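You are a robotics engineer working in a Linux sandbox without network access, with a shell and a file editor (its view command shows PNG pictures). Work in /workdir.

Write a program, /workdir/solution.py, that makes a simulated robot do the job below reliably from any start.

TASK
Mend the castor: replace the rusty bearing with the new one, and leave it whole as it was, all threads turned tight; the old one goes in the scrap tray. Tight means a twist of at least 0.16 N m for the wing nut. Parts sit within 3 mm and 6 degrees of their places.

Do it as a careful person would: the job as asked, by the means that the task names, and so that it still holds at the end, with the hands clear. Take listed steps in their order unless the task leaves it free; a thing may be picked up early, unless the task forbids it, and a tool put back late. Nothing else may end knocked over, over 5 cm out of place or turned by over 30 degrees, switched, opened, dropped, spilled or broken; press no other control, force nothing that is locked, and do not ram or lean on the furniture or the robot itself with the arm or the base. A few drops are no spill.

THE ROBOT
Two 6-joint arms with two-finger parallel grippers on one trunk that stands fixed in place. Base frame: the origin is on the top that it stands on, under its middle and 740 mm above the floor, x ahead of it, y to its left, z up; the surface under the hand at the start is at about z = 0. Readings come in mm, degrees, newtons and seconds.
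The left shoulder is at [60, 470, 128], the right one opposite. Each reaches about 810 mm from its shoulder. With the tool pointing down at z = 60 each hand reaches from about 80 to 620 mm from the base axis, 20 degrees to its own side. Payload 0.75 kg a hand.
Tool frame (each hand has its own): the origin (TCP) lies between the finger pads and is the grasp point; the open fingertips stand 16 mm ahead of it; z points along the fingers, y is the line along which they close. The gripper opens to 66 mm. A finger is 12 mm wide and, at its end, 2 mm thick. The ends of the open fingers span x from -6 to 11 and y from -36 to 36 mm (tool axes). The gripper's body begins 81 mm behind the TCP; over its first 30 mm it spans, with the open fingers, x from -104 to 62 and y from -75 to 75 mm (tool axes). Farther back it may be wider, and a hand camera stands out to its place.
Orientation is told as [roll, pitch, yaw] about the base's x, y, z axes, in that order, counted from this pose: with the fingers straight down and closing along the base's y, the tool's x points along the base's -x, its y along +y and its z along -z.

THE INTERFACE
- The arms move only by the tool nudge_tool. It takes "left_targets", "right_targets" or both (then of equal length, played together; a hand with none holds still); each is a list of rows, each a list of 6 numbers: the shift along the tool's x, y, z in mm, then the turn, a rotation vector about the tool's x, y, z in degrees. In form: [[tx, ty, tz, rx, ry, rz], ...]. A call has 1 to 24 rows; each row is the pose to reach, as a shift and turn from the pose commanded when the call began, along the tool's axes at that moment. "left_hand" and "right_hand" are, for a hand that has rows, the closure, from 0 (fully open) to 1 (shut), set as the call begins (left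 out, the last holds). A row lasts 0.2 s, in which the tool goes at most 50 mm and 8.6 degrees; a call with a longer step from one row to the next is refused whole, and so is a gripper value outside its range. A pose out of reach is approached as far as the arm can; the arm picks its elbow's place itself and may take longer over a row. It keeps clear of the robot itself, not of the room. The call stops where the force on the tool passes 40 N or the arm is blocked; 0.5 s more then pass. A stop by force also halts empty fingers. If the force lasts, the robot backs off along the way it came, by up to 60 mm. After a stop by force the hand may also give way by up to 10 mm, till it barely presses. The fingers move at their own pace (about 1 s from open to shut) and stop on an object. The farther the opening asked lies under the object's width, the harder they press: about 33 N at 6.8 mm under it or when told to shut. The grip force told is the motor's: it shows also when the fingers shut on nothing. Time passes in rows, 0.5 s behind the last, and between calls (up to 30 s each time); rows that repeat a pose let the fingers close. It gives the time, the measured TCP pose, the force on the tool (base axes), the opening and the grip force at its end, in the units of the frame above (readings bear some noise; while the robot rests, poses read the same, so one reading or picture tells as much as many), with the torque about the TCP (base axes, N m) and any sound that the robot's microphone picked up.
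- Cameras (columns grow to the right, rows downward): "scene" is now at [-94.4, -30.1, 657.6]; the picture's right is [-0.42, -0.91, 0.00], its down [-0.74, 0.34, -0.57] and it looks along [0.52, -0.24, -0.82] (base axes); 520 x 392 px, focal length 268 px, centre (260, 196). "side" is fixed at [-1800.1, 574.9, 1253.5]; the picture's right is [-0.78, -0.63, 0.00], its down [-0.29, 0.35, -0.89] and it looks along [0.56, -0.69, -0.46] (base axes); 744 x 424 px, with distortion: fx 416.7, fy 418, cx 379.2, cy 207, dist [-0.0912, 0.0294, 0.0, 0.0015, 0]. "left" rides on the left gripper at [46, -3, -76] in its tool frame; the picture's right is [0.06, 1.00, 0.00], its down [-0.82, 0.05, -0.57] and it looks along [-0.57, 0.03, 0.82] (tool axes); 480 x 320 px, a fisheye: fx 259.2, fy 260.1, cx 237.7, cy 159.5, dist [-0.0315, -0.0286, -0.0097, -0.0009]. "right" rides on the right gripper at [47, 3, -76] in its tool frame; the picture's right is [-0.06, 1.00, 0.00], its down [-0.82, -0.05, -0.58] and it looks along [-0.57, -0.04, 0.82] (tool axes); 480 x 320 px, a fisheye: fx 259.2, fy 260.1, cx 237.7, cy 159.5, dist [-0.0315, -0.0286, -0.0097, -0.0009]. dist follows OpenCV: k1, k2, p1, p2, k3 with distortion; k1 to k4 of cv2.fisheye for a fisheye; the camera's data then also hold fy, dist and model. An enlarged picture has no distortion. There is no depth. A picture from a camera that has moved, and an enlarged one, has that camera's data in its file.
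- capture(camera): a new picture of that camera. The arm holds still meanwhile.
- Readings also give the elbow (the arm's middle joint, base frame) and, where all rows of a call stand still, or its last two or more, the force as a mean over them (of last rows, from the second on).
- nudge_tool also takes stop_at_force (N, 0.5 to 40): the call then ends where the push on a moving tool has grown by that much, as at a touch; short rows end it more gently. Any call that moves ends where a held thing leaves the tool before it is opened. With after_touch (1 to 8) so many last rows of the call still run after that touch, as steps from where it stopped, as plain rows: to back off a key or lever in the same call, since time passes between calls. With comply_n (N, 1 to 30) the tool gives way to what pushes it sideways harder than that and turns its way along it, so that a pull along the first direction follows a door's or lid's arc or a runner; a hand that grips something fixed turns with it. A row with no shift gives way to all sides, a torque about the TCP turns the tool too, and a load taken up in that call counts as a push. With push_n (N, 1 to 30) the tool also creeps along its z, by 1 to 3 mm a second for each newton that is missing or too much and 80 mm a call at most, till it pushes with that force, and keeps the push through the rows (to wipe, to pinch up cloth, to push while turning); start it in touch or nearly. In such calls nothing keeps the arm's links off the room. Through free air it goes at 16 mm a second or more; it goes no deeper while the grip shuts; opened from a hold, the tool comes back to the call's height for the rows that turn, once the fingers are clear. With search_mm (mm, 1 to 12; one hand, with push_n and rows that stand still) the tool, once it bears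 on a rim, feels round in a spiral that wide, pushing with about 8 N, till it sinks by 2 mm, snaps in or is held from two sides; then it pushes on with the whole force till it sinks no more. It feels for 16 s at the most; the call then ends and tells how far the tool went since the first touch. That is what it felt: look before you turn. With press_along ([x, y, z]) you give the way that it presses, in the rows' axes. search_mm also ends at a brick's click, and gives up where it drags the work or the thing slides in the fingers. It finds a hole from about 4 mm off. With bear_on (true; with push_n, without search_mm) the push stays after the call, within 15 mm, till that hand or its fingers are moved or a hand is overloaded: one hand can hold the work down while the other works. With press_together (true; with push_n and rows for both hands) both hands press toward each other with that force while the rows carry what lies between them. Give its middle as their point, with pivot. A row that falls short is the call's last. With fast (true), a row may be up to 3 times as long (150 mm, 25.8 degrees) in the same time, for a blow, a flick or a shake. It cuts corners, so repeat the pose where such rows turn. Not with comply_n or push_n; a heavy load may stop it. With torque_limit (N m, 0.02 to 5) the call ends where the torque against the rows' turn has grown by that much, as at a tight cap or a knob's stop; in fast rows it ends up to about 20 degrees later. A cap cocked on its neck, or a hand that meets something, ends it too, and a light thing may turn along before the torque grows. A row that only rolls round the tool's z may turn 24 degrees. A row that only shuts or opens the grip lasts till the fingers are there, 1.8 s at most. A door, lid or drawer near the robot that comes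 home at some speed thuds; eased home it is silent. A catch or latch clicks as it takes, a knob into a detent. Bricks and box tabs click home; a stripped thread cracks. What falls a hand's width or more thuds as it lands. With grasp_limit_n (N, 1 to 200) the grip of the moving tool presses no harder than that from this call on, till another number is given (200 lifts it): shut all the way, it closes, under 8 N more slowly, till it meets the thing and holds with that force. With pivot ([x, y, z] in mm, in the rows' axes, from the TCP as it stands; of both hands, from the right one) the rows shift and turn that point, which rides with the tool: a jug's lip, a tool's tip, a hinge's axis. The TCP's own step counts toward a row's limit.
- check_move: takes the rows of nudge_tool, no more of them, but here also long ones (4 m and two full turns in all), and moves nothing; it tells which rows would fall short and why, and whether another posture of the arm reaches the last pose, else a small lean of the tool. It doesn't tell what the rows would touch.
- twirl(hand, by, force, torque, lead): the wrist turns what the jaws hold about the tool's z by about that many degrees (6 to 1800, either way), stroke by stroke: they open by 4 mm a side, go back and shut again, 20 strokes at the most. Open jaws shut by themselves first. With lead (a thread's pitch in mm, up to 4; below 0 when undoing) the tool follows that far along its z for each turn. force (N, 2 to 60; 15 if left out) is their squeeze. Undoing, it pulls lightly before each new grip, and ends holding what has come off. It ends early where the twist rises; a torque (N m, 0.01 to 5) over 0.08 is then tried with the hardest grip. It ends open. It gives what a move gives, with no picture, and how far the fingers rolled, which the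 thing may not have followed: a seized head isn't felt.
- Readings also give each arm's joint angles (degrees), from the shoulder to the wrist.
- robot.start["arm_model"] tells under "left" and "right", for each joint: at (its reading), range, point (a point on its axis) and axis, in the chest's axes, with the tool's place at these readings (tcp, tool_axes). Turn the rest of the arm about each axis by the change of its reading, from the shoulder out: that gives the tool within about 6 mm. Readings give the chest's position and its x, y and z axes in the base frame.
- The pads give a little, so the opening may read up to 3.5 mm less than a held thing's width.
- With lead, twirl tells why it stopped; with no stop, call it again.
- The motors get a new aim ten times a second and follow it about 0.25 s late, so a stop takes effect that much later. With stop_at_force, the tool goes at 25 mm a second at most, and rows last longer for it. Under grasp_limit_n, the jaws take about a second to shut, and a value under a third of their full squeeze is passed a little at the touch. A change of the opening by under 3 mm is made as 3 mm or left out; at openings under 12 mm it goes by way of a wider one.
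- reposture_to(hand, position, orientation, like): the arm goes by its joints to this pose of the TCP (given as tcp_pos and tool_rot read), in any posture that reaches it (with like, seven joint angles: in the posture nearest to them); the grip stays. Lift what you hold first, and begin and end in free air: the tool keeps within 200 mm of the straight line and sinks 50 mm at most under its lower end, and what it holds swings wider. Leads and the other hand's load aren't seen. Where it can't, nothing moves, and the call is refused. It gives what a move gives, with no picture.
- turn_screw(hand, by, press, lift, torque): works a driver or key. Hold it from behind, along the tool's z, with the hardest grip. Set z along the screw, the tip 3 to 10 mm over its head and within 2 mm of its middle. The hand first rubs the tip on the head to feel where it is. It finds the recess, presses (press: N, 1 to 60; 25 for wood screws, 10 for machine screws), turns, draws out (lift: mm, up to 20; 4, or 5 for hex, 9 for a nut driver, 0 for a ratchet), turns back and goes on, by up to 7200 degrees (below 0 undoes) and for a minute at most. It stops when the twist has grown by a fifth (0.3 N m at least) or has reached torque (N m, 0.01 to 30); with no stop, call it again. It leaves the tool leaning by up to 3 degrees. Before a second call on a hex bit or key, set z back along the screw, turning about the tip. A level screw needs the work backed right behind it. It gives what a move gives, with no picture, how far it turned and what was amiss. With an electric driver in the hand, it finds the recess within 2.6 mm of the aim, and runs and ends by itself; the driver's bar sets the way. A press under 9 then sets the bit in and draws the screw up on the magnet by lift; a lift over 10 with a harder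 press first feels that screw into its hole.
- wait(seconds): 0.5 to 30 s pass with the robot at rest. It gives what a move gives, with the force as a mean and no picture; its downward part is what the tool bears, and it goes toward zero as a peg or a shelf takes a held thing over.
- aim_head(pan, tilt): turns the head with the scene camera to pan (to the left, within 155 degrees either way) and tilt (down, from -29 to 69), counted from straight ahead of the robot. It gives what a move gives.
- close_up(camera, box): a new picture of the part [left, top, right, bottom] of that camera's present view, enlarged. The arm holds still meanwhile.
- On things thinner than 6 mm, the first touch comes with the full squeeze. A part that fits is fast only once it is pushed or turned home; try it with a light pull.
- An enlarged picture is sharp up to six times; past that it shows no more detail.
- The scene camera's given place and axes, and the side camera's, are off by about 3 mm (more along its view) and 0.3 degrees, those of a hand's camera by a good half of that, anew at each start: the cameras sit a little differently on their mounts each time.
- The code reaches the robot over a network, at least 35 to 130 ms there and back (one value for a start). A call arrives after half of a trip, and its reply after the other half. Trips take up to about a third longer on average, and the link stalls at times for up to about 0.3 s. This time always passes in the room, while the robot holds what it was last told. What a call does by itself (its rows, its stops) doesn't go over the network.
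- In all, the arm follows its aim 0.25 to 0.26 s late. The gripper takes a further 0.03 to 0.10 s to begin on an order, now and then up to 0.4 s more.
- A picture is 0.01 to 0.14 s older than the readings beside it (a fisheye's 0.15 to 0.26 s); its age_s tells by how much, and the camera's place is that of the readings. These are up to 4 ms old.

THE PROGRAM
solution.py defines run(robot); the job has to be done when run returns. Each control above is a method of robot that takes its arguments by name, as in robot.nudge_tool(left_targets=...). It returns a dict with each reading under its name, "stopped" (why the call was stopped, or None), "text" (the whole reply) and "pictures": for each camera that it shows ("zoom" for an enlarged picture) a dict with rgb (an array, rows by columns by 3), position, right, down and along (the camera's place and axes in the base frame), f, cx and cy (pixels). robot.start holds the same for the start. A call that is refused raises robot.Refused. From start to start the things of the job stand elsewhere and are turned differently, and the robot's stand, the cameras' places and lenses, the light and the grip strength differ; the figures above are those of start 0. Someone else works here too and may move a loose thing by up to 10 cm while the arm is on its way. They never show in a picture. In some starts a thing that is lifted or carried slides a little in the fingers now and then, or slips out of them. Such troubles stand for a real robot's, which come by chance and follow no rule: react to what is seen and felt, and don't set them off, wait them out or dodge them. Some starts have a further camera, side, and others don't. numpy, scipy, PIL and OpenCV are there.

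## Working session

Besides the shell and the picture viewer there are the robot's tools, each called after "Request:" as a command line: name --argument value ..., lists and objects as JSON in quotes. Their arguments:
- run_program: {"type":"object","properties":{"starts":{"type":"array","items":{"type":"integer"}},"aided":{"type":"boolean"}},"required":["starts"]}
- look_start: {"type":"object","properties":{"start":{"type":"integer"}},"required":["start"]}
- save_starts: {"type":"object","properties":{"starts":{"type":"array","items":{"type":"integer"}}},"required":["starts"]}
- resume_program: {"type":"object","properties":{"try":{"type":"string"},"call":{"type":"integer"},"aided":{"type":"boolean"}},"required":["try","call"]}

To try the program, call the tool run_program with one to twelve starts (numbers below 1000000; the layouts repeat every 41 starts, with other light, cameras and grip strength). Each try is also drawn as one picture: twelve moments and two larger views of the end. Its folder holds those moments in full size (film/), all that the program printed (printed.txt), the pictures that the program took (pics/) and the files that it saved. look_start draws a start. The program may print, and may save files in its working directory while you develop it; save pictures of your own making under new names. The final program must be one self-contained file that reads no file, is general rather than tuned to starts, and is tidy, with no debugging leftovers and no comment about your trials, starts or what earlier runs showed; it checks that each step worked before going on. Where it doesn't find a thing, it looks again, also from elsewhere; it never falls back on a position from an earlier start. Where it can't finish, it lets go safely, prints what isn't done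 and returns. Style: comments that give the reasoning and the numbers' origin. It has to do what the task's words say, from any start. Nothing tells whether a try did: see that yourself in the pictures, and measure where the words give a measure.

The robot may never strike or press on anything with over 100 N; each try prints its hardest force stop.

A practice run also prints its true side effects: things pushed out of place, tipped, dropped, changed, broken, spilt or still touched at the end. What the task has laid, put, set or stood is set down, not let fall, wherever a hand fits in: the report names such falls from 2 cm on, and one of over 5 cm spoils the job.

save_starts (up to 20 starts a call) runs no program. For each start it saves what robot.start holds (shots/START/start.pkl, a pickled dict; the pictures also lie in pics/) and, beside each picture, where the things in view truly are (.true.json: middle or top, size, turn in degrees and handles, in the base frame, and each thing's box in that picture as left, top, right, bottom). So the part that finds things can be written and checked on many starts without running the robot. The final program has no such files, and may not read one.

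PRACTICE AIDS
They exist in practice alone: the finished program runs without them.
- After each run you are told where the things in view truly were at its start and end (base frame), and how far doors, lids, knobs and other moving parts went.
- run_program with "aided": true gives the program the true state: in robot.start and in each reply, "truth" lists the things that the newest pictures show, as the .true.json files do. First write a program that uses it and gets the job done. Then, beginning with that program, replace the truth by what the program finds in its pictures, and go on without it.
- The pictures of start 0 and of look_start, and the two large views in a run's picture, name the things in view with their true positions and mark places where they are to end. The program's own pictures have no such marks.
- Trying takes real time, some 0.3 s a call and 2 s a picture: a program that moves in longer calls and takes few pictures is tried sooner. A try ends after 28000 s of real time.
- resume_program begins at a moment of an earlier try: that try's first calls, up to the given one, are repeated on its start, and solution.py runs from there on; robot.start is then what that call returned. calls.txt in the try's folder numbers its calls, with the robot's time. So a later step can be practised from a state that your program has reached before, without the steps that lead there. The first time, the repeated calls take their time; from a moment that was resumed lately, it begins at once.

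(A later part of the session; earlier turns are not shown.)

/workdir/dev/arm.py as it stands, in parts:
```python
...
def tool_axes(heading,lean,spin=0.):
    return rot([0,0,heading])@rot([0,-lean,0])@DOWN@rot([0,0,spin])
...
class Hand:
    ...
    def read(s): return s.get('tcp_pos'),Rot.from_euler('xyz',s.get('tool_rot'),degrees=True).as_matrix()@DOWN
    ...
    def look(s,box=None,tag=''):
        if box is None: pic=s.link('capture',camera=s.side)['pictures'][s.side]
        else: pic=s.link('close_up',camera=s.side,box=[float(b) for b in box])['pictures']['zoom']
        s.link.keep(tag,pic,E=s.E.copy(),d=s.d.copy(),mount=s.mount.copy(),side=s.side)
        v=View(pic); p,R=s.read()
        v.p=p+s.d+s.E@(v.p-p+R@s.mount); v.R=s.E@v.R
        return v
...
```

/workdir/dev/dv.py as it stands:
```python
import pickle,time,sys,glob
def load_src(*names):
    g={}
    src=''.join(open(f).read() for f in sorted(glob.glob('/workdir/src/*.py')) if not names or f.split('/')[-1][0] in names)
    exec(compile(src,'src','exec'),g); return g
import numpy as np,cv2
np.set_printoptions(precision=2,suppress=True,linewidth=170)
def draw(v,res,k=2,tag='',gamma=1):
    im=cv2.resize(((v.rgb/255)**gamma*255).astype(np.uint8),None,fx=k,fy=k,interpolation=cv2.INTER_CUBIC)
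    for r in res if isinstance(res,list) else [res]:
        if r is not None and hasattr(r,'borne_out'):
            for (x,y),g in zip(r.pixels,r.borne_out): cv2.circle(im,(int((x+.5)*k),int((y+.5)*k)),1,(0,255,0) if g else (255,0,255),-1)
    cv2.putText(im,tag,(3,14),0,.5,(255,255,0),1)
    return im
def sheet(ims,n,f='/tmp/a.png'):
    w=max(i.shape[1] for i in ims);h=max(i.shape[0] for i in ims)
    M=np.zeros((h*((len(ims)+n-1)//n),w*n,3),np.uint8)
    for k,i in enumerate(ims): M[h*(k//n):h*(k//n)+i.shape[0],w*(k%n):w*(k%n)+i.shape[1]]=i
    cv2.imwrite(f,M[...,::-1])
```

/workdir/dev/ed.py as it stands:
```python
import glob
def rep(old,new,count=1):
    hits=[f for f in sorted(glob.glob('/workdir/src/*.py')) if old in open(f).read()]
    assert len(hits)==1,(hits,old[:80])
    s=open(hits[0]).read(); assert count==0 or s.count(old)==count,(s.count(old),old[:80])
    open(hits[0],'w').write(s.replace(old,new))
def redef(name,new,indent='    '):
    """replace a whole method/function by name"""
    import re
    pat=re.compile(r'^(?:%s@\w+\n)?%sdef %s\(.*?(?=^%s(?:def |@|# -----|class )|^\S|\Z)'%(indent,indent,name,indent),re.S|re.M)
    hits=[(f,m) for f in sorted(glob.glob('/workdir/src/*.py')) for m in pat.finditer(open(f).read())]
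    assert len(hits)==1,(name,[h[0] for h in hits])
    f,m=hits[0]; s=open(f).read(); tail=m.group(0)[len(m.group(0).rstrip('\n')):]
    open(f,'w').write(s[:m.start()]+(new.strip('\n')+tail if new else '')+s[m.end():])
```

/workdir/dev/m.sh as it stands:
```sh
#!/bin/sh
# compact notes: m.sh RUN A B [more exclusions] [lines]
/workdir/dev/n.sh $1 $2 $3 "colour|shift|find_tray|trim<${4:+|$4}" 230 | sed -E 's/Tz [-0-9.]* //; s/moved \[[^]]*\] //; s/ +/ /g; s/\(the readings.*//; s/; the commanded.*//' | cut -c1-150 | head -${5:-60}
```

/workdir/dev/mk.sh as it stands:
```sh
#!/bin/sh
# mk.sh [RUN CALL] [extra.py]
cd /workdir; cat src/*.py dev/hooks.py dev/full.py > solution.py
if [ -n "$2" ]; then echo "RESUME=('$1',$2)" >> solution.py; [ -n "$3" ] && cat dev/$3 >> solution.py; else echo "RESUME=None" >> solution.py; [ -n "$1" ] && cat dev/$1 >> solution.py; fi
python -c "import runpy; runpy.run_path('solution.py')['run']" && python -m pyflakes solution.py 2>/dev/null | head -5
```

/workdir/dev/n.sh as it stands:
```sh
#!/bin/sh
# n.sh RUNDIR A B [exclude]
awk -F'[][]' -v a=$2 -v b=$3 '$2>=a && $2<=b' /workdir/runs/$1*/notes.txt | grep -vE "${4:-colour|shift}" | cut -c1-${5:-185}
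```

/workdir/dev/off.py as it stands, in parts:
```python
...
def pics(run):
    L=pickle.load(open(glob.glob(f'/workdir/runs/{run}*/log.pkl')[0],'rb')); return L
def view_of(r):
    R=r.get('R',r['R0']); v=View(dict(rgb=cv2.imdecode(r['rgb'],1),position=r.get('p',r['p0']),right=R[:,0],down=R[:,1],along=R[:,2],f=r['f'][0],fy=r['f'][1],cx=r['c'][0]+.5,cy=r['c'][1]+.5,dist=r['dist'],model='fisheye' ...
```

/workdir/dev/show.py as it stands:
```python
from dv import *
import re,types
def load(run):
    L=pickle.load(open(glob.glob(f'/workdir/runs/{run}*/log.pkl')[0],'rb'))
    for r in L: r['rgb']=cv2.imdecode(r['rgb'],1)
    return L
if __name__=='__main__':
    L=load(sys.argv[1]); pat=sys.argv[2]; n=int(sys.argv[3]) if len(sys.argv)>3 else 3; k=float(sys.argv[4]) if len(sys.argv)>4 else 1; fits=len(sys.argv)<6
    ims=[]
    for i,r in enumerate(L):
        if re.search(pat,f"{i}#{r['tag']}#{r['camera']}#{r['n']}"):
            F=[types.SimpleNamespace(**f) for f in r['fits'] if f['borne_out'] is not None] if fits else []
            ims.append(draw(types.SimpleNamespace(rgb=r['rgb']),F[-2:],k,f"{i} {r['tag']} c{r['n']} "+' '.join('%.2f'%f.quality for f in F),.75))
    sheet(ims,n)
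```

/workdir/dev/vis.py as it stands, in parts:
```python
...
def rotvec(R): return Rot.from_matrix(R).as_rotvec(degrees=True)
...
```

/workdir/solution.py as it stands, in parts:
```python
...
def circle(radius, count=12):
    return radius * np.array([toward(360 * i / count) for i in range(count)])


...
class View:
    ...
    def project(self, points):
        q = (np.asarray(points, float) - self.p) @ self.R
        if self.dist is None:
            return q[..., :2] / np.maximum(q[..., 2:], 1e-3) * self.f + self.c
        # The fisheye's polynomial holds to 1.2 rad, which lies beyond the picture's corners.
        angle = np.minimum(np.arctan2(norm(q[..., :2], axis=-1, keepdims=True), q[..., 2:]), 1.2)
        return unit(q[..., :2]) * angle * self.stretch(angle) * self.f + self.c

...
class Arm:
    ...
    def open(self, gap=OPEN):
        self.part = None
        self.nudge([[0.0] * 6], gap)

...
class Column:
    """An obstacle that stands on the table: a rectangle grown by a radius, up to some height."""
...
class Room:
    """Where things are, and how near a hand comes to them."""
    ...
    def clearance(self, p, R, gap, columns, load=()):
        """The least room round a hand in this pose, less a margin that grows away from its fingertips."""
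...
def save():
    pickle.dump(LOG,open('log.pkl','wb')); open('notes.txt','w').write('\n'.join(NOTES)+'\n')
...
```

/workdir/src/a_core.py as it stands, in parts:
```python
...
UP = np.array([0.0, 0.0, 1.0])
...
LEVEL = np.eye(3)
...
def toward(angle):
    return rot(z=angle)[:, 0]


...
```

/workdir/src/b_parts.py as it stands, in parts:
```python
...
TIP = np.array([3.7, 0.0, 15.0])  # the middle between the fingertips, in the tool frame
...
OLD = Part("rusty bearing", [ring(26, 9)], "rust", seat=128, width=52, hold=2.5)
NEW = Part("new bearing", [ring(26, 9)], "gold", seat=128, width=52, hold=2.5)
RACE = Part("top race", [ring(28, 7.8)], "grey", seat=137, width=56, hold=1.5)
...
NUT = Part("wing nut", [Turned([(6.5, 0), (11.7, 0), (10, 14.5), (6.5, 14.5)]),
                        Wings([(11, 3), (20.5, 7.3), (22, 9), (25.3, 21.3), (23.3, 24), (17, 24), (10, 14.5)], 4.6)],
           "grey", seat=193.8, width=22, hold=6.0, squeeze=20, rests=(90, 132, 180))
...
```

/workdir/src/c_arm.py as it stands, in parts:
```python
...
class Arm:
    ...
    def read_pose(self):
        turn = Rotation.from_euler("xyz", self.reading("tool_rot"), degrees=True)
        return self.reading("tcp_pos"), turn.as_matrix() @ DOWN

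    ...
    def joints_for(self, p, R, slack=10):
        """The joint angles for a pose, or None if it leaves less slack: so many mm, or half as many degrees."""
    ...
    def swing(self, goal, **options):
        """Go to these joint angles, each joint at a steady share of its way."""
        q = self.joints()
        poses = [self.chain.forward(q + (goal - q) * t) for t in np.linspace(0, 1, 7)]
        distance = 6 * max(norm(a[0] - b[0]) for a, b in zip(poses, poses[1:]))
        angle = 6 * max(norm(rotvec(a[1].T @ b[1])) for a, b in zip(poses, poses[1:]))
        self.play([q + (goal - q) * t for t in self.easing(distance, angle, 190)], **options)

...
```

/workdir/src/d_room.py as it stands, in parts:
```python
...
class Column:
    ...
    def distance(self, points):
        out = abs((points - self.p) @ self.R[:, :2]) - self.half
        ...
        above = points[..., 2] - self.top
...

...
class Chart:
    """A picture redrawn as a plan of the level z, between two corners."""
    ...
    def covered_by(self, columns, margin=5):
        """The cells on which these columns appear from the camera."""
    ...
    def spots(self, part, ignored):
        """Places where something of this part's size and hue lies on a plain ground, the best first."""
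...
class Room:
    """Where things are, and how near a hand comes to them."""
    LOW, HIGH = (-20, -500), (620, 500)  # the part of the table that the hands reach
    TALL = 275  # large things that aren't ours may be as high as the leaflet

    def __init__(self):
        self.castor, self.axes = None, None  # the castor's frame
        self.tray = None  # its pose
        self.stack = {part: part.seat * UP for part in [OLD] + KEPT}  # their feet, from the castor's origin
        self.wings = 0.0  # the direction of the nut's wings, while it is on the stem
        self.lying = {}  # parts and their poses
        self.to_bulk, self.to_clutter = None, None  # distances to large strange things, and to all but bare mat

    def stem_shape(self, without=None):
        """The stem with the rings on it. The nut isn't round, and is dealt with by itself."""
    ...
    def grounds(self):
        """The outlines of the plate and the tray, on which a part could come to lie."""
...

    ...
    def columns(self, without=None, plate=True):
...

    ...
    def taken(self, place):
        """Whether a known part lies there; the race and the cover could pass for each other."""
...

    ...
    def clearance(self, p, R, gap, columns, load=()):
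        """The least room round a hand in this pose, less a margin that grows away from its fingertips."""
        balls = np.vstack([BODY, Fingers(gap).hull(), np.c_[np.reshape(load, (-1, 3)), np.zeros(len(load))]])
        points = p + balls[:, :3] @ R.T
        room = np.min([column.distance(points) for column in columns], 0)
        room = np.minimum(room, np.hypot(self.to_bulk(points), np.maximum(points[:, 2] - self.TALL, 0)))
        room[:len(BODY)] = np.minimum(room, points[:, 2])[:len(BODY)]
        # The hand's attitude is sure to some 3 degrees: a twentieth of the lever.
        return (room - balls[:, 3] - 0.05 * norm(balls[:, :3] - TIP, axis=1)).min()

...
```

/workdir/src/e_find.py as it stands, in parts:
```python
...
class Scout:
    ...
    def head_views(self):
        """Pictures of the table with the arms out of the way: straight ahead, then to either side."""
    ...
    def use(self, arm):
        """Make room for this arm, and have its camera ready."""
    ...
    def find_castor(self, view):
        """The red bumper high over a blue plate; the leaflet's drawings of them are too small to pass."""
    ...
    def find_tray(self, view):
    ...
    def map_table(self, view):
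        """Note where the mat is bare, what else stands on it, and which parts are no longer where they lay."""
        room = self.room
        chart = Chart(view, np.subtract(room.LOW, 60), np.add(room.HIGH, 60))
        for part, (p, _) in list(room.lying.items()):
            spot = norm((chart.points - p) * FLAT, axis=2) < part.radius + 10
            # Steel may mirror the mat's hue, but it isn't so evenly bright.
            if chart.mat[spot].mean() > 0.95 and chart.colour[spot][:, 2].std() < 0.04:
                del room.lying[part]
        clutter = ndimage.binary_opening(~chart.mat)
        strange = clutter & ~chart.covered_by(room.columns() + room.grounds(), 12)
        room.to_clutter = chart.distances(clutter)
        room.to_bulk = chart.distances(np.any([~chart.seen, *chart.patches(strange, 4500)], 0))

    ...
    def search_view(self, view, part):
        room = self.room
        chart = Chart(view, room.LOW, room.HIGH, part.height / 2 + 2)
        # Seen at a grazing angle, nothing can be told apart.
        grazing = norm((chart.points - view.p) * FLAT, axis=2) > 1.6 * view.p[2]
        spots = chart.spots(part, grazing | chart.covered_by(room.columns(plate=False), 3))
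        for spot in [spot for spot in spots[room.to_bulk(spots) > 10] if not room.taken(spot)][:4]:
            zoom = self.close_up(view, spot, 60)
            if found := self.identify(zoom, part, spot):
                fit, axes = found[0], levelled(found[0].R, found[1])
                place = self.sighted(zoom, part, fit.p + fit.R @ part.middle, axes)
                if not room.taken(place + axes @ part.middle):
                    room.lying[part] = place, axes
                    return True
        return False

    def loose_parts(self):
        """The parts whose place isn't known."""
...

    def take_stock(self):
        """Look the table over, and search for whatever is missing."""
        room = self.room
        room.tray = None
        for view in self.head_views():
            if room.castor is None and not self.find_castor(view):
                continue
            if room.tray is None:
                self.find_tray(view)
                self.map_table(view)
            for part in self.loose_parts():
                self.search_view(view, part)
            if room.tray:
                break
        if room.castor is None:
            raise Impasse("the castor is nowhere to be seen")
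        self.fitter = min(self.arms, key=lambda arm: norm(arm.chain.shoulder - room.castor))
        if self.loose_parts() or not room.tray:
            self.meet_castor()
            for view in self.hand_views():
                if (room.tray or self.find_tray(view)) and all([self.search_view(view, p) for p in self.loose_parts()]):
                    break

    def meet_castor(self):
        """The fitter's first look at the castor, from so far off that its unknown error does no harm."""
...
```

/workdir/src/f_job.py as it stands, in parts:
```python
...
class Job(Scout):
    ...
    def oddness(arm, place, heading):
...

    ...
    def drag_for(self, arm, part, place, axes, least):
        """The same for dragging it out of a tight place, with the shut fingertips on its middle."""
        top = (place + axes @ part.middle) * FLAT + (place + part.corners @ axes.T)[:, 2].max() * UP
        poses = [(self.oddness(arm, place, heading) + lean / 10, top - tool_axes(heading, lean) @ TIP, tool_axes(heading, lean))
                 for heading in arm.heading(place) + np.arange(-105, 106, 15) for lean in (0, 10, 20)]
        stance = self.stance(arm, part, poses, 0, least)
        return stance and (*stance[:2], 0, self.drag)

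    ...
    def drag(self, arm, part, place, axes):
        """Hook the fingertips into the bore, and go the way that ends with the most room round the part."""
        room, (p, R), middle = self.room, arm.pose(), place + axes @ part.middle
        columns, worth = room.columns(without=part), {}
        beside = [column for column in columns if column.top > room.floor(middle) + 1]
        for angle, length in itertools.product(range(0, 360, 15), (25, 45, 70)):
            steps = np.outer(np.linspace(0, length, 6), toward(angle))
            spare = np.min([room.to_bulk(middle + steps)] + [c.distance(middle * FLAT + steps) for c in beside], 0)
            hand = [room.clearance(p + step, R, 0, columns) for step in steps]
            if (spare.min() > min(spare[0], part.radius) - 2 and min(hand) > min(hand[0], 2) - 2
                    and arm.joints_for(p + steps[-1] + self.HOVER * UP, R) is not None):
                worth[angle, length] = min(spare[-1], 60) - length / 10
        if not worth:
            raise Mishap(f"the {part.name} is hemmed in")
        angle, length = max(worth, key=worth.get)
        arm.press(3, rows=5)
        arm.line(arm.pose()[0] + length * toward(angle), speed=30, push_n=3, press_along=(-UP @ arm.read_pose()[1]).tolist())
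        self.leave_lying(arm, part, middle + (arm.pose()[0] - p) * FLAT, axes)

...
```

View /tmp/a.png

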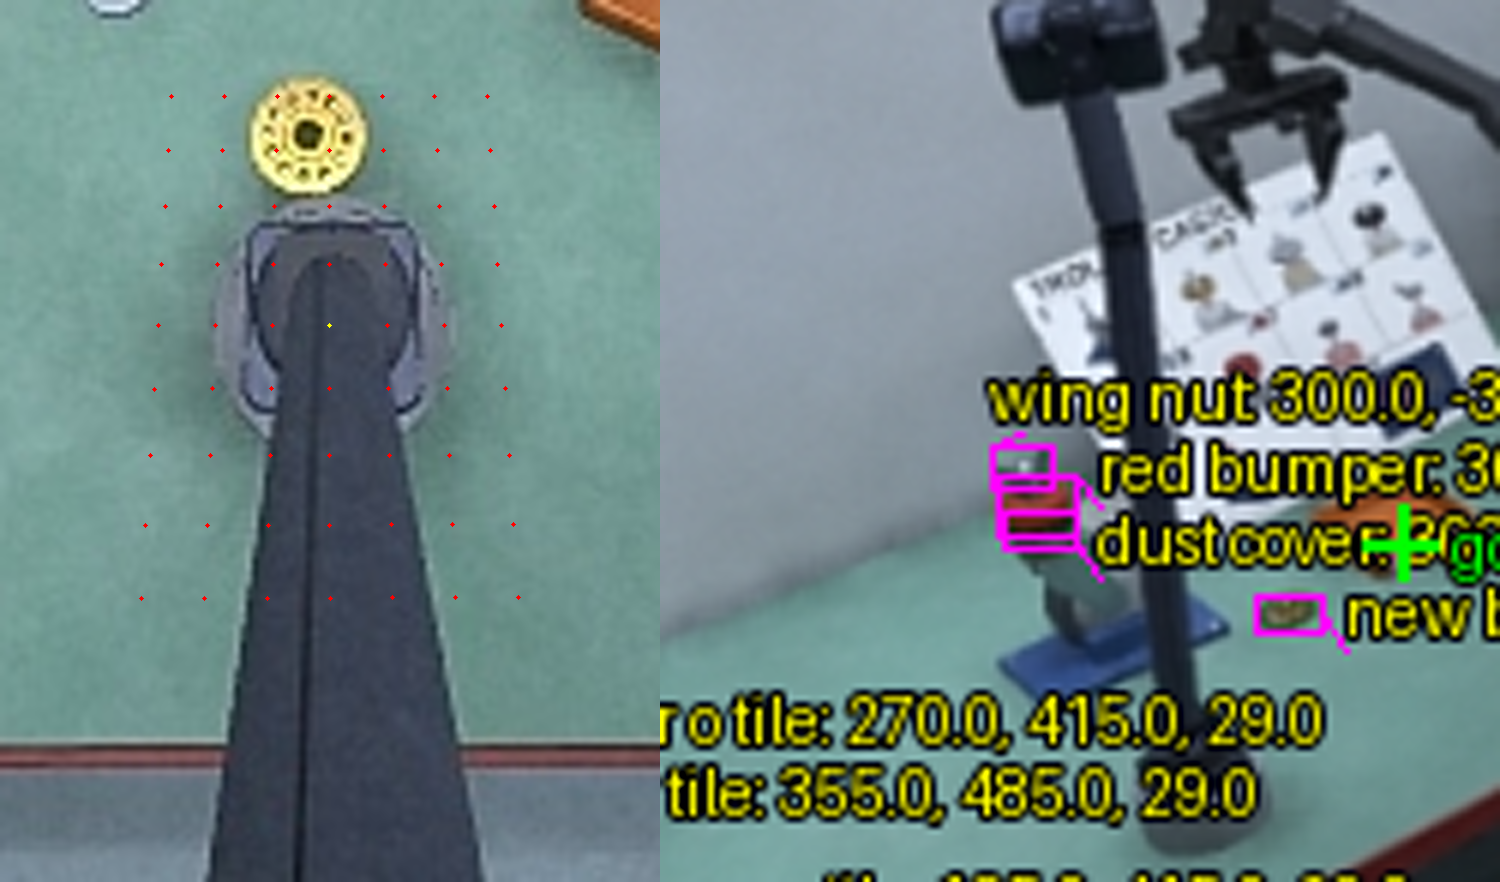

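```bash
cd /workdir; cat > dev/x_mast.py <<'E'
def main(J):
    J.take_stock(); arm=J.arms[0]; J.use(arm)
    for tip,h,l in (([150,110,130],-135,40),([150,0,120],-170,35)):
        R=tool_axes(h,l); arm.swing(arm.joints_for(np.array(tip,float)-R@TIP,R),rest=2); arm.look(None)
    R=tool_axes(-75,10); arm.swing(arm.joints_for(np.array([190,20,130.])-R@TIP,R),rest=2)
    first=True
    for place in ([82,0],[70,45],[40,75],[110,0]):
        print('place',place)
        for lean in (-30,-15,0,15,22,29,36,45):
            out=''
            for heading in range(-195,31,15):
                R=tool_axes(heading,lean); p=np.r_[place,4.]-R@TIP
                if arm.joints_for(p,R) is None: out+=' -'; continue
                p0,R0=arm.read_pose()
                rows=[np.r_[R0.T@(p+z*UP-p0),rotvec(R0.T@R)].tolist() for z in (60,0)]
                t=J.link.robot.check_move(left_targets=rows)['text']
                bad='short' in t.lower() and 'no row' not in t.lower()
                NOTES.append(f'{place} {lean} {heading} {t}')
                out+=' X' if bad else ' .'
            print('%4d'%lean,out)
E
dev/mk.sh x_mast.py
```

```text
(no output)
```

Request:
run_program --starts '[212]' --aided true

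```text
start 212: the program ran to its end; ended at 46 s after 449 calls; force stops 0; side effects: none; picture: runs/074_start212/film.png
truly, at the start (base frame, mm): new bearing middle [295.0, -99.0, 5.0], turned 19.0 degrees; top race middle [350.0, 70.0, 141.0], turned -90.0 degrees; dust cover middle [350.0, 70.0, 151.0], turned -90.0 degrees; steel sleeve middle [350.0, 70.0, 172.0], turned -90.0 degrees; red bumper middle [350.0, 70.0, 168.0], turned -90.0 degrees; thick washer middle [350.0, 70.0, 190.0], turned -90.0 degrees; wing nut middle [350.0, 70.0, 206.0], turned -90.0 degrees; rusty bearing middle [350.0, 70.0, 133.0], turned -90.0 degrees; castor scrap top [330.0, -230.0, 4.0], turned -90.0 degrees; letter o tile middle [320.0, 515.0, 29.0], turned -90.0 degrees; rupee tile middle [235.0, 515.0, 29.0], turned -90.0 degrees; figure nine tile middle [320.0, 585.0, 29.0], turned -90.0 degrees; letter y tile middle [235.0, 585.0, 29.0], turned -90.0 degrees; figure one tile middle [405.0, 585.0, 29.0], turned -90.0 degrees; tile stand middle [320.0, 585.0, 8.0], turned -90.0 degrees; letter i tile middle [320.0, 655.0, 29.0], turned -90.0 degrees
truly, at the end (base frame, mm): new bearing middle [295.0, -99.0, 5.0], turned 19.0 degrees; dust cover middle [350.0, 70.0, 151.0], turned -90.0 degrees; red bumper middle [350.0, 70.0, 168.0], turned -90.0 degrees; wing nut middle [350.0, 70.0, 206.0], turned -90.0 degrees; castor scrap top [330.0, -230.0, 4.0], turned -90.0 degrees; scrap tray middle [330.0, -230.0, 14.0], turned -90.0 degrees; green pump head middle [277.0, -660.0, 14.0], turned -90.0 degrees; leaflet middle [562.0, -187.0, 133.0], turned -85.0 degrees; valve ball middle [410.0, -650.0, 44.0], turned -90.0 degrees
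place [82, 0]
 -30  X X X X X X X X X X . . . . . .
 -15  X X X X X X X X X X . . . . . .
   0  X X X X X X X X X X X . . . . -
  15  - . . . X X X X X X X X X X - -
  22  - . . . X X X X X X X X X X - -
  29  - - . . . X X X X X X X X - - -
  36  - - - . . X X X X X X X X - - -
  45  . . . . . X X X X X X X X X X -
place [70, 45]
 -30  X X X X X X X X X X X X . . . .
 -15  X X X X X X X X X X X X . . . .
   0  X X X X X X X X X X X X X . . -
  15  - . . . . . X X X X X X X X - -
  22  - - . . . . X X X X X X X X - -
  29  - - . . . . X X X X X X X - - -
  36  - - - . . . X X X X X X - - - -
  45  . . . . . . . X X X X X X X X X
place [40, 75]
 -30  X X X X X X X X X X X X X X . .
 -15  X X X X X X X X X X X X X X . .
   0  X X X X X X X X X X X X X X X -
  15  - X X X X X . . X X X X X X - -
  22  - - X . . . . . X X X X X - - -
  29  - - . . . . . . X X X X - - - -
  36  - - - - . . . . X X X - - - - -
  45  X X . . . . . X X X X X X X X X
place [110, 0]
 -30  X X X X X X . . . . . . . . . .
 -15  X X X . . X . . . . . . . . . .
   0  X X X . . . . . . . . . . . . -
  15  - . . . . . . . . . . . . . . -
  22  - - . . . . . . . X . . X X - -
  29  - - . . . . . . X X X . X X - -
  36  - - - . . . . . X X X X X - - -
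  45  . . . . . . . . X X X X X X X X
left [('wing nut', 'aside')] calls 17 pics 7 real 65 cpu 2
```

```bash
cd /workdir; grep -E "^\[82, 0\] (15 -120|15 -150|0 -60|0 -30|15 -90|29 0|45 15) " runs/074*/notes.txt | cut -c1-420; cd dev; python - <<'E'
from show import *
from PIL import Image
import runpy,types
S=runpy.run_path('/workdir/solution.py')
L=load('074_start212'); out=[]
for r in L[-2:]:
    v=S['View'].__new__(S['View']); v.p,v.R,v.f,v.c,v.dist=r['p0'],r['R0'],r['f'],r['c'],r['dist']
    im=cv2.resize(r['rgb'],None,fx=1.7,fy=1.7)
    for rad,z,col in((53,0,(255,0,0)),(53,30,(255,255,0)),(42,60,(0,255,255)),(20,100,(255,0,255)),(20,200,(255,0,255))):
        for u in v.project(S['circle'](rad,40)+[0,0,z]): cv2.circle(im,tuple(int(a) for a in (u+.5)*1.7),1,col,-1)
    out.append(im)
Image.fromarray(np.hstack(out)).save('/tmp/a.png')
E
```

```text
[82, 0] 0 -60 left hand would fall short: row 2 (row 2: the arm would meet the robot's body; short by 33.0 mm and 0.0 degrees; no clear posture reaches the last pose from here)
[82, 0] 0 -30 every row is in reach
[82, 0] 15 -150 every row is in reach
[82, 0] 15 -120 left hand would fall short: row 2 (row 2: the arm would meet the robot's body; short by 34.0 mm and 0.0 degrees; no clear posture reaches the last pose from here)
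[82, 0] 15 -90 left hand would fall short: row 2 (row 2: the arm would meet the robot's body; short by 44.0 mm and 0.0 degrees; no clear posture reaches the last pose from here)
[82, 0] 45 15 left hand would fall short: row 1, 2 (row 1: the arm would meet the robot's body; short by 41.0 mm and 29.0 degrees; no clear posture reaches the last pose from here)
```

View /tmp/a.png

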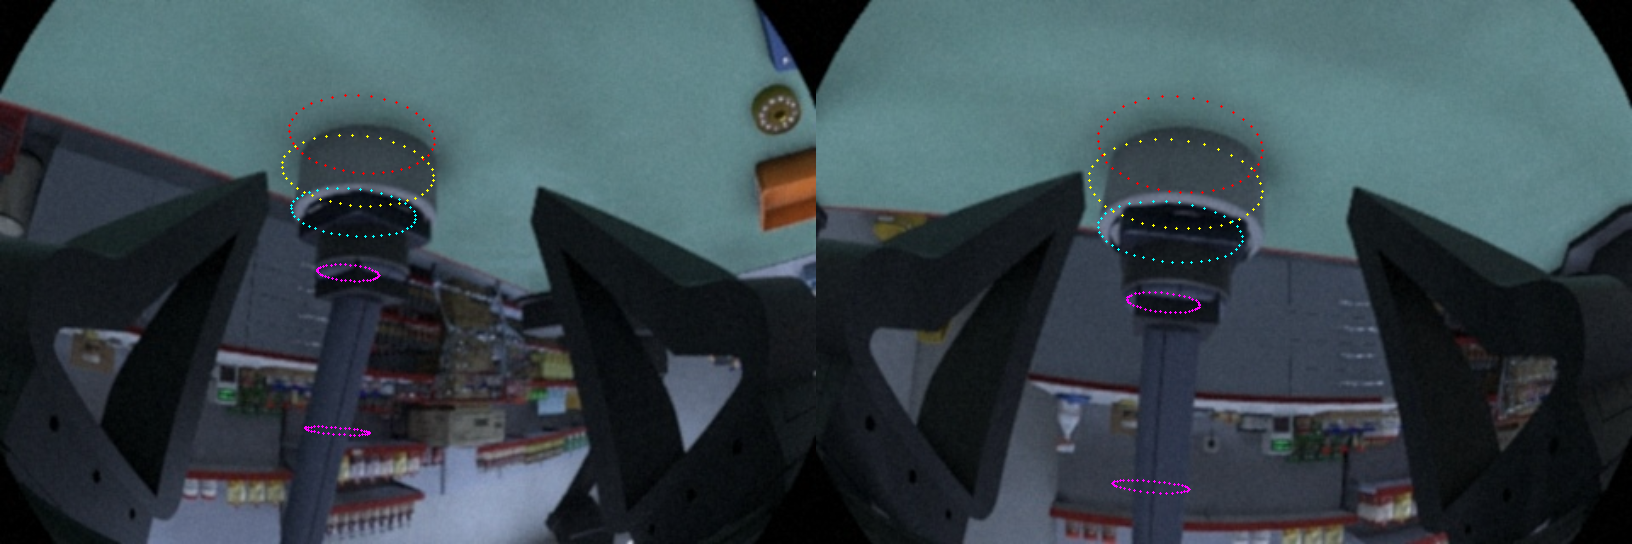

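```bash
cd /workdir; cat > /tmp/m.py <<'E'
import runpy,re,numpy as np,glob
S=runpy.run_path('/workdir/solution.py'); globals().update(S)
room=Room(); room.to_bulk=lambda P: np.full(len(P),999.)
cols=[Column(np.zeros(3),55,53),Column(np.zeros(3),112,42),Column(np.array([-50.,0,0]),600,24,(50,0))]
ok=[];bad=[]
for l in open(glob.glob('/workdir/runs/074*/notes.txt')[0]):
    m=re.match(r'\[(\d+), (\d+)\] (-?\d+) (-?\d+) (.*)',l)
    if m:
        x,y,lean,h=map(int,m.groups()[:4]); R=tool_axes(h,lean); p=np.array([x,y,4.])-R@TIP
        c=min(room.clearance(p+z*UP,R,66,cols) for z in(0,20,40,60))
        if 'every row' in m[5]: ok.append((round(c),x,y,lean,h))
        else: bad.append((round(c),x,y,lean,h,re.findall(r'short by ([\d.]+)',m[5])))
print(sorted(ok)[:12]); print(len(ok),len(bad),sum(c[0]>1 for c in ok)); 
for b in sorted(bad)[::-1][:25]: print(b)
print([o for o in ok if o[1]==82 and o[3] in(15,22,29,36)])
E
python /tmp/m.py
```

```text
[(-31, 110, 0, 22, -45), (-30, 82, 0, 0, 0), (-28, 110, 0, -15, -135), (-27, 70, 45, 15, -165), (-27, 110, 0, 15, -60), (-26, 82, 0, 0, -15), (-26, 82, 0, 0, 15), (-26, 82, 0, 15, -165), (-25, 110, 0, 15, 0), (-24, 70, 45, 0, 15), (-24, 82, 0, 15, -180), (-24, 110, 0, 15, -15)]
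168 264 91
(15, 40, 75, 45, -90, ['8.0'])
(8, 40, 75, 45, -75, ['20.0'])
(7, 40, 75, 36, -75, ['30.0'])
(7, 40, 75, 29, -75, ['31.0'])
(6, 70, 45, 36, -105, ['29.0'])
(6, 70, 45, 29, -105, ['30.0'])
(1, 40, 75, 45, -60, ['38.0'])
(1, 40, 75, 22, -75, ['31.0'])
(-1, 70, 45, 45, -90, ['59.0'])
(-1, 70, 45, 22, -105, ['31.0'])
(-1, 40, 75, 45, -180, ['31.0'])
(-1, 40, 75, 36, -60, ['36.0'])
(-1, 40, 75, 22, -165, ['14.0'])
(-2, 82, 0, 22, -135, ['16.0'])
(-2, 70, 45, 36, -90, ['36.0'])
(-3, 82, 0, 45, -120, ['34.0'])
(-3, 40, 75, 15, -75, ['33.0'])
(-4, 70, 45, 15, -105, ['33.0'])
(-5, 82, 0, 36, -120, ['33.0'])
(-6, 70, 45, 29, -90, ['34.0'])
(-6, 40, 75, 29, -60, ['36.0'])
(-6, 40, 75, 15, -165, ['21.0'])
(-7, 82, 0, 15, -135, ['23.0'])
(-8, 40, 75, 45, -45, ['40.0'])
(-8, 40, 75, -30, 0, ['34.0'])
[(-24, 82, 0, 15, -180), (-26, 82, 0, 15, -165), (-16, 82, 0, 15, -150), (-7, 82, 0, 22, -180), (-9, 82, 0, 22, -165), (-11, 82, 0, 22, -150), (9, 82, 0, 29, -165), (4, 82, 0, 29, -150), (3, 82, 0, 29, -135), (12, 82, 0, 36, -150), (3, 82, 0, 36, -135)]
```

```bash
cd /workdir; cat > /tmp/e.py <<'E'
from ed import *
rep('''    TALL = 275  # large things that aren't ours may be as high as the leaflet
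''','''    TALL = 275  # large things that aren't ours may be as high as the leaflet
    # The mast of the head: its foot, with the 10 mm that the robot keeps off it, its neck, and the pole, which leans back.
    MAST = [Column(0 * UP, 55, 63), Column(0 * UP, 112, 38), Column(-60 * LEVEL[0], 600, 22, (50, 0))]
''')
rep('''        room = np.min([column.distance(points) for column in columns], 0)
''','''        room = np.min([column.distance(points) for column in columns + self.MAST], 0)
''')
rep('''        clutter = ndimage.binary_opening(~chart.mat)
        strange = clutter & ~chart.covered_by(room.columns() + room.grounds(), 12)
''','''        clutter, mast = ndimage.binary_opening(~chart.mat), Column(-100 * LEVEL[0], 0, 55, (100, 0))
        strange = clutter & ~chart.covered_by([mast] + room.columns() + room.grounds(), 12)
''')
rep('''        for spot in [spot for spot in spots[room.to_bulk(spots) > 10] if not room.taken(spot)][:4]:
''','''        spots = [spot for spot in spots if not room.taken(spot)]
        # A part that lies against something large is mapped as one with it, but makes only its fringe.
        room_by = [room.to_bulk(spot + circle(35)) for spot in spots]
        for spot in ([spot for spot, free in zip(spots, room_by) if free.min() > 0][:4]
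                     + [spot for spot, free in zip(spots, room_by) if free.min() == 0 < np.median(free)][:4]):
''')
rep('''        room.tray = None
        for view in self.head_views():
            if room.castor is None and not self.find_castor(view):
                continue
            if room.tray is None:
                self.find_tray(view)
                self.map_table(view)
            for part in self.loose_parts():
                self.search_view(view, part)
            if room.tray:
                break
''','''        room.tray = None
        for overview in self.head_views():
            if room.castor is None and not self.find_castor(overview):
                continue
            self.find_tray(overview)
            self.map_table(overview)
            for part in self.loose_parts():
                self.search_view(overview, part)
            if room.tray:
                break
''')
rep('''                if (room.tray or self.find_tray(view)) and all([self.search_view(view, p) for p in self.loose_parts()]):
                    break
''','''                if (room.tray or self.find_tray(view)) and all([self.search_view(view, p) for p in self.loose_parts()]):
                    break
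        self.map_table(overview)  # what has been found is strange no longer
''')
rep('''for lean in (0, 10, 20)]''','''for lean in range(-30, 41, 10)]''')
rep('''(self.oddness(arm, place, heading) + lean / 10, top''','''(self.oddness(arm, place, heading) + abs(lean - 10) / 10, top''')
rep('''        beside = [column for column in columns if column.top''','''        beside = [column for column in columns + room.MAST if column.top''')
E
cd dev; PYTHONPATH=$PYTHONPATH:. python /tmp/e.py; cd ..; dev/mk.sh; cat dev/off.py | head -40; grep -n "def map_table" -A16 src/e_find.py
```

```text
import glob,types,pickle
exec(''.join(open(f).read() for f in sorted(glob.glob('/workdir/src/*.py')))+open('/workdir/dev/hooks.py').read()+open('/workdir/dev/full.py').read())
def load(run,n): return restore(types.SimpleNamespace(start={}),run,n)
def pics(run):
    L=pickle.load(open(glob.glob(f'/workdir/runs/{run}*/log.pkl')[0],'rb')); return L
def view_of(r):
    R=r.get('R',r['R0']); v=View(dict(rgb=cv2.imdecode(r['rgb'],1),position=r.get('p',r['p0']),right=R[:,0],down=R[:,1],along=R[:,2],f=r['f'][0],fy=r['f'][1],cx=r['c'][0]+.5,cy=r['c'][1]+.5,dist=r['dist'],model='fisheye' if r['dist'] is not None else None),r['camera'],r['hue']); return v
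157:    def map_table(self, view):
158-        """Note where the mat is bare, what else stands on it, and which parts are no longer where they lay."""
159-        room = self.room
160-        chart = Chart(view, np.subtract(room.LOW, 60), np.add(room.HIGH, 60))
161-        for part, (p, _) in list(room.lying.items()):
162-            spot = norm((chart.points - p) * FLAT, axis=2) < part.radius + 10
163-            # Steel may mirror the mat's hue, but it isn't so evenly bright.
164-            if chart.mat[spot].mean() > 0.95 and chart.colour[spot][:, 2].std() < 0.04:
165-                del room.lying[part]
166-        clutter, mast = ndimage.binary_opening(~chart.mat), Column(-100 * LEVEL[0], 0, 55, (100, 0))
167-        strange = clutter & ~chart.covered_by([mast] + room.columns() + room.grounds(), 12)
168-        room.to_clutter = chart.distances(clutter)
169-        room.to_bulk = chart.distances(np.any([~chart.seen, *chart.patches(strange, 4500)], 0))
170-
171-    def identify(self, view, part, spot):
172-        """If the part is what the view shows round that point: its Fit, and which way of it is up."""
173-        room, found = self.room, []
```

```bash
cd /workdir; cat > /tmp/e.py <<'E'
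from ed import *
rep('''        clutter, mast = ndimage.binary_opening(~chart.mat), Column(-100 * LEVEL[0], 0, 55, (100, 0))
        strange = clutter & ~chart.covered_by([mast] + room.columns() + room.grounds(), 12)
''','''        clutter = ndimage.binary_opening(~chart.mat)
        strange = clutter & ~chart.covered_by(room.MAST[:1] + room.columns() + room.grounds(), 12)
''')
rep('''        spots = chart.spots(part, grazing | chart.covered_by(room.columns(plate=False), 3))
        spots = [spot for spot in spots if not room.taken(spot)]
''','''        known = chart.covered_by(room.columns(plate=False), 3) | chart.covered_by(room.MAST[:1], -10)
        spots = [spot for spot in chart.spots(part, grazing | known) if not room.taken(spot)]
''')
E
cd dev; PYTHONPATH=$PYTHONPATH:. python /tmp/e.py; cat > /tmp/t.py <<'E'
exec(open('/workdir/dev/off.py').read())
import time
for run,ck,i,part in(('073_start221',324,58,NEW),('073_start223',292,56,OLD)):
    J=load(run,ck); v=view_of(pics(run)[i]); room=J.room; room.lying.pop(part,None)
    J.map_table(v); J.close_up=lambda view,spot,r:(print('  spot',spot),view)[1]
    print(J.search_view(v,part),room.lying.get(part,[0])[0]); room.lying.pop(part,None)
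    c=Chart(v,room.LOW,room.HIGH,6)
    for q in (RACE,NUT): print(q.name); J.search_view(v,q) if 0 else None
    room.lying[part]=(np.array([84,11,0.]) if part is NEW else np.array([80,-39,0.])),LEVEL
    J.map_table(v)
    for r in(80,90,100,115):
      out=''
      for a in range(-90,91,30):
        place=r*toward(a); t=time.time()
        res=next(((f'{pl.__name__[0]}{arm.side[0]}{least:+d}') for least,pl,arm in itertools.product((1,-4),(J.grasp_for,J.drag_for),J.arms) if pl(arm,part,place,LEVEL,least)),'----')
        out+=' '+res
      print(r,out)
E
python /tmp/t.py
```

```text
  spot [82.5 10.   6.5]
True [80.8 10.3  0. ]
top race
wing nut
80  gr+1 gr+1 gr+1 gl+1 gl+1 gl+1 gl+1
90  gr+1 gr+1 gl+1 gl+1 gl+1 gl+1 gl+1
100  gr+1 gl+1 gl+1 gl+1 gl+1 gl+1 gl+1
115  gr+1 gl+1 gl+1 gl+1 gl+1 gl+1 gl+1
  spot [ 82.5 -40.    6.5]
True [ 81.3 -39.1   0. ]
top race
wing nut
80  gr+1 gr+1 gr+1 gl+1 gl+1 gl+1 gl+1
90  gr+1 gr+1 gl+1 gl+1 gl+1 gl+1 gl+1
100  gr+1 gl+1 gl+1 gl+1 gl+1 gl+1 gl+1
115  gr+1 gl+1 gl+1 gl+1 gl+1 gl+1 gl+1
```

```bash
cd /workdir; grep -E "STEP|MISHAP" runs/073_start227/notes.txt | cut -c1-120 | tail -15 | head -5; n=$(grep -E "STEP new bearing held" runs/073_start227/notes.txt | head -1 | sed -E 's/^\[([0-9]+)\].*/\1/'); dev/m.sh 073_start227 $((n+5)) $((n+32)) "" 48
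```

```text
[384] !! MISHAP the castor doesn't look as it should sight<gauge<find_again<advance
[384] !! MISHAP the new bearing isn't on the stem gauge<find_again<advance<persist
[385] == STEP new bearing lost -> on the castor t 628 cpu 27
[414] !! MISHAP the castor doesn't look as it should sight<gauge<find_again<advance
[414] !! MISHAP the new bearing isn't on the stem gauge<find_again<advance<persist
[359] l line<reach 6 tip [352. 64.6 228.4] F [ 10. -11. 4.] gap 49.60 j7 -3 
[363] fit 67 check_load<check_grip new bearing q 0.93 p [352.7 64.2 218.6] tilt 1.5
[363] fit 67 sight<poise Turned q 0.59 p [351.9 65.8 0. ] tilt 0.4
[363] fit 67 sight<poise Turned q 0.66 p [356. 62. 0.] tilt 1.1
[363] fit 67 sight<poise Turned q 0.70 p [356.4 61.8 0. ] tilt 1.3
[368] fit 68 check_load<check_grip new bearing q 0.95 p [352.3 64.3 217.9] tilt 0.6
[368] fit 68 sight<poise Turned q 0.67 p [352.9 63.1 0. ] tilt 0.3
[369] l line<thread_on 6 tip [352.4 63.1 212. ] F [ 8. -9. 6.] gap 49.60 j7 -3 
[370] STOP stopped in row 2 (left hand): it sank and bears again, or is held from two sides
[370] l press<thread_on 2 tip [356.6 59.9 204. ] F [-1. 2. -3.] gap 49.60 j7 -4 14
[371] STOP stopped in row 1 (left hand): the force on the tool changed by as much as was asked
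[371] l relax<thread_on 1 tip [356.6 59.9 203.9] F [-3. 4. -4.] gap 49.60 j7 -4 
[372] fit 69 check_load<check_grip new bearing q 0.89 p [356. 60.3 201.7] tilt 4.7
[372] fit 69 sight<thread_on Turned q 0.55 p [352.7 64.4 0. ] tilt 0.6
[372] fit 69 sight<thread_on Turned q 0.55 p [352.7 64.5 0. ] tilt 0.6
[372] fit 69 sight<thread_on Turned q 0.55 p [352.6 64.5 0. ] tilt 0.7
[372] fit 69 sight<thread_on Turned q 0.55 p [352.6 64.5 0. ] tilt 0.7
[372] fit 69 sight<thread_on Turned q 0.55 p [352.6 64.6 0. ] tilt 0.7
[372] fit 69 sight<thread_on Turned q 0.55 p [352.7 64.5 0. ] tilt 0.6
[372] fit 69 sight<thread_on Turned q 0.55 p [352.6 64.5 0. ] tilt 0.7
[372] fit 69 sight<thread_on Turned q 0.56 p [352.8 64.3 0.2] tilt 0.5
[372] fit 69 sight<thread_on Turned q 0.56 p [352.8 64.3 0.2] tilt 0.5
[372] fit 69 sight<thread_on Turned q 0.55 p [352.8 64.3 0.2] tilt 0.5
[372] fit 69 sight<thread_on Turned q 0.56 p [352.8 64.3 0.2] tilt 0.5
[372] fit 69 sight<thread_on Turned q 0.56 p [352.7 64.5 0. ] tilt 0.6
[372] fit 69 sight<thread_on Turned q 0.55 p [352.6 64.5 0. ] tilt 0.7
[372] fit 69 sight<thread_on Turned q 0.54 p [355.3 62.8 -0.2] tilt 0.8
[372] fit 69 sight<thread_on Turned q 0.54 p [355.5 62.7 -0.2] tilt 0.9
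[372] fit 69 sight<thread_on Turned q 0.55 p [352.5 64.7 -0.2] tilt 0.8
[372] fit 69 sight<thread_on Turned q 0.55 p [352.5 64.7 -0.2] tilt 0.8
[372] fit 69 sight<thread_on Turned q 0.55 p [352.8 64.3 0.2] tilt 0.5
[372] fit 69 sight<thread_on Turned q 0.55 p [352.8 64.3 0.2] tilt 0.5
[372] fit 69 sight<thread_on Turned q 0.56 p [352.9 64.1 0.4] tilt 0.4
[372] fit 69 sight<thread_on Turned q 0.55 p [352.9 64.2 0.4] tilt 0.4
[372] fit 69 sight<thread_on Turned q 0.56 p [353. 64.1 0.5] tilt 0.4
[372] fit 69 sight<thread_on Turned q 0.56 p [353. 64.1 0.5] tilt 0.4
[372] fit 69 sight<thread_on Turned q 0.56 p [352.9 64.1 0.4] tilt 0.4
[372] fit 69 sight<thread_on Turned q 0.55 p [352.9 64.2 0.4] tilt 0.4
[372] fit 69 sight<thread_on Turned q 0.55 p [352.9 64.3 0.3] tilt 0.5
[372] fit 69 sight<thread_on Turned q 0.56 p [352.5 64.6 -0.2] tilt 0.8
[372] fit 69 sight<thread_on Turned q 0.53 p [354.9 62.9 -0.4] tilt 0.7
[372] fit 69 sight<thread_on Turned q 0.53 p [355. 62.6 -0.4] tilt 0.7
[372] fit 69 sight<thread_on Turned q 0.53 p [355.3 62.7 -0.4] tilt 0.8
[372] fit 69 sight<thread_on Turned q 0.53 p [355.1 62.5 -0.2] tilt 0.8
[372] fit 69 sight<thread_on Turned q 0.54 p [355.4 62.6 -0.2] tilt 0.9
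[373] l press<force_along 14 tip [354.3 60.9 203.8] F [-2. 4. 4.] gap 49.60 j7 -4 4
[374] l press<force_along 14 tip [354.2 60.7 203.6] F [-2. 3. 14.] gap 49.60 j7 -4 10
[375] l press<force_along 14 tip [354.9 60.7 202.4] F [-2. 4. 19.] gap 49.60 j7 -4 16
```

```bash
cd /workdir; dev/m.sh 073_start227 376 384 "sight" 40; cd dev; python show.py 073_start227 '^(69|70|71|72)#' 4 0.9
```

```text
[376] l press<force_along 14 tip [354.9 61. 202. ] F [-3. 4. 19.] gap 49.60 j7 -4 16
[377] l press<put_on 6 tip [354.8 60.9 202.1] F [-6. 7. 10.] gap 49.60 j7 -4 3
[378] STOP stopped in row 1 (left hand): the force on the tool changed by as much as was asked
[378] l relax<put_on 1 tip [354.8 60.9 202. ] F [-4. 6. -6.] gap 49.60 j7 -4 
[379] l open<let_go 1 tip [354.9 61.3 201.9] F [-2. 2. -2.] gap 65.60 j7 -4 
[380] l line<let_go 7 tip [355.8 61.7 229.2] F [-6. 8. -5.] gap 65.60 j7 -3 
[381] !! MISHAP the new bearing isn't on the stem gauge<let_go<put_on<advance
[382] l roll<withdraw 1 tip [361.8 56.2 233.7] F [-4. 5. -3.] gap 65.60 j7 -3 
[383] l line<withdraw 4 tip [351.2 63. 242.5] F [-7. 10. -5.] gap 65.60 j7 -2 
[383] == STEP new bearing lost -> on the castor t 621 cpu 24
[384] !! MISHAP the new bearing isn't on the stem gauge<find_again<advance<persist
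```

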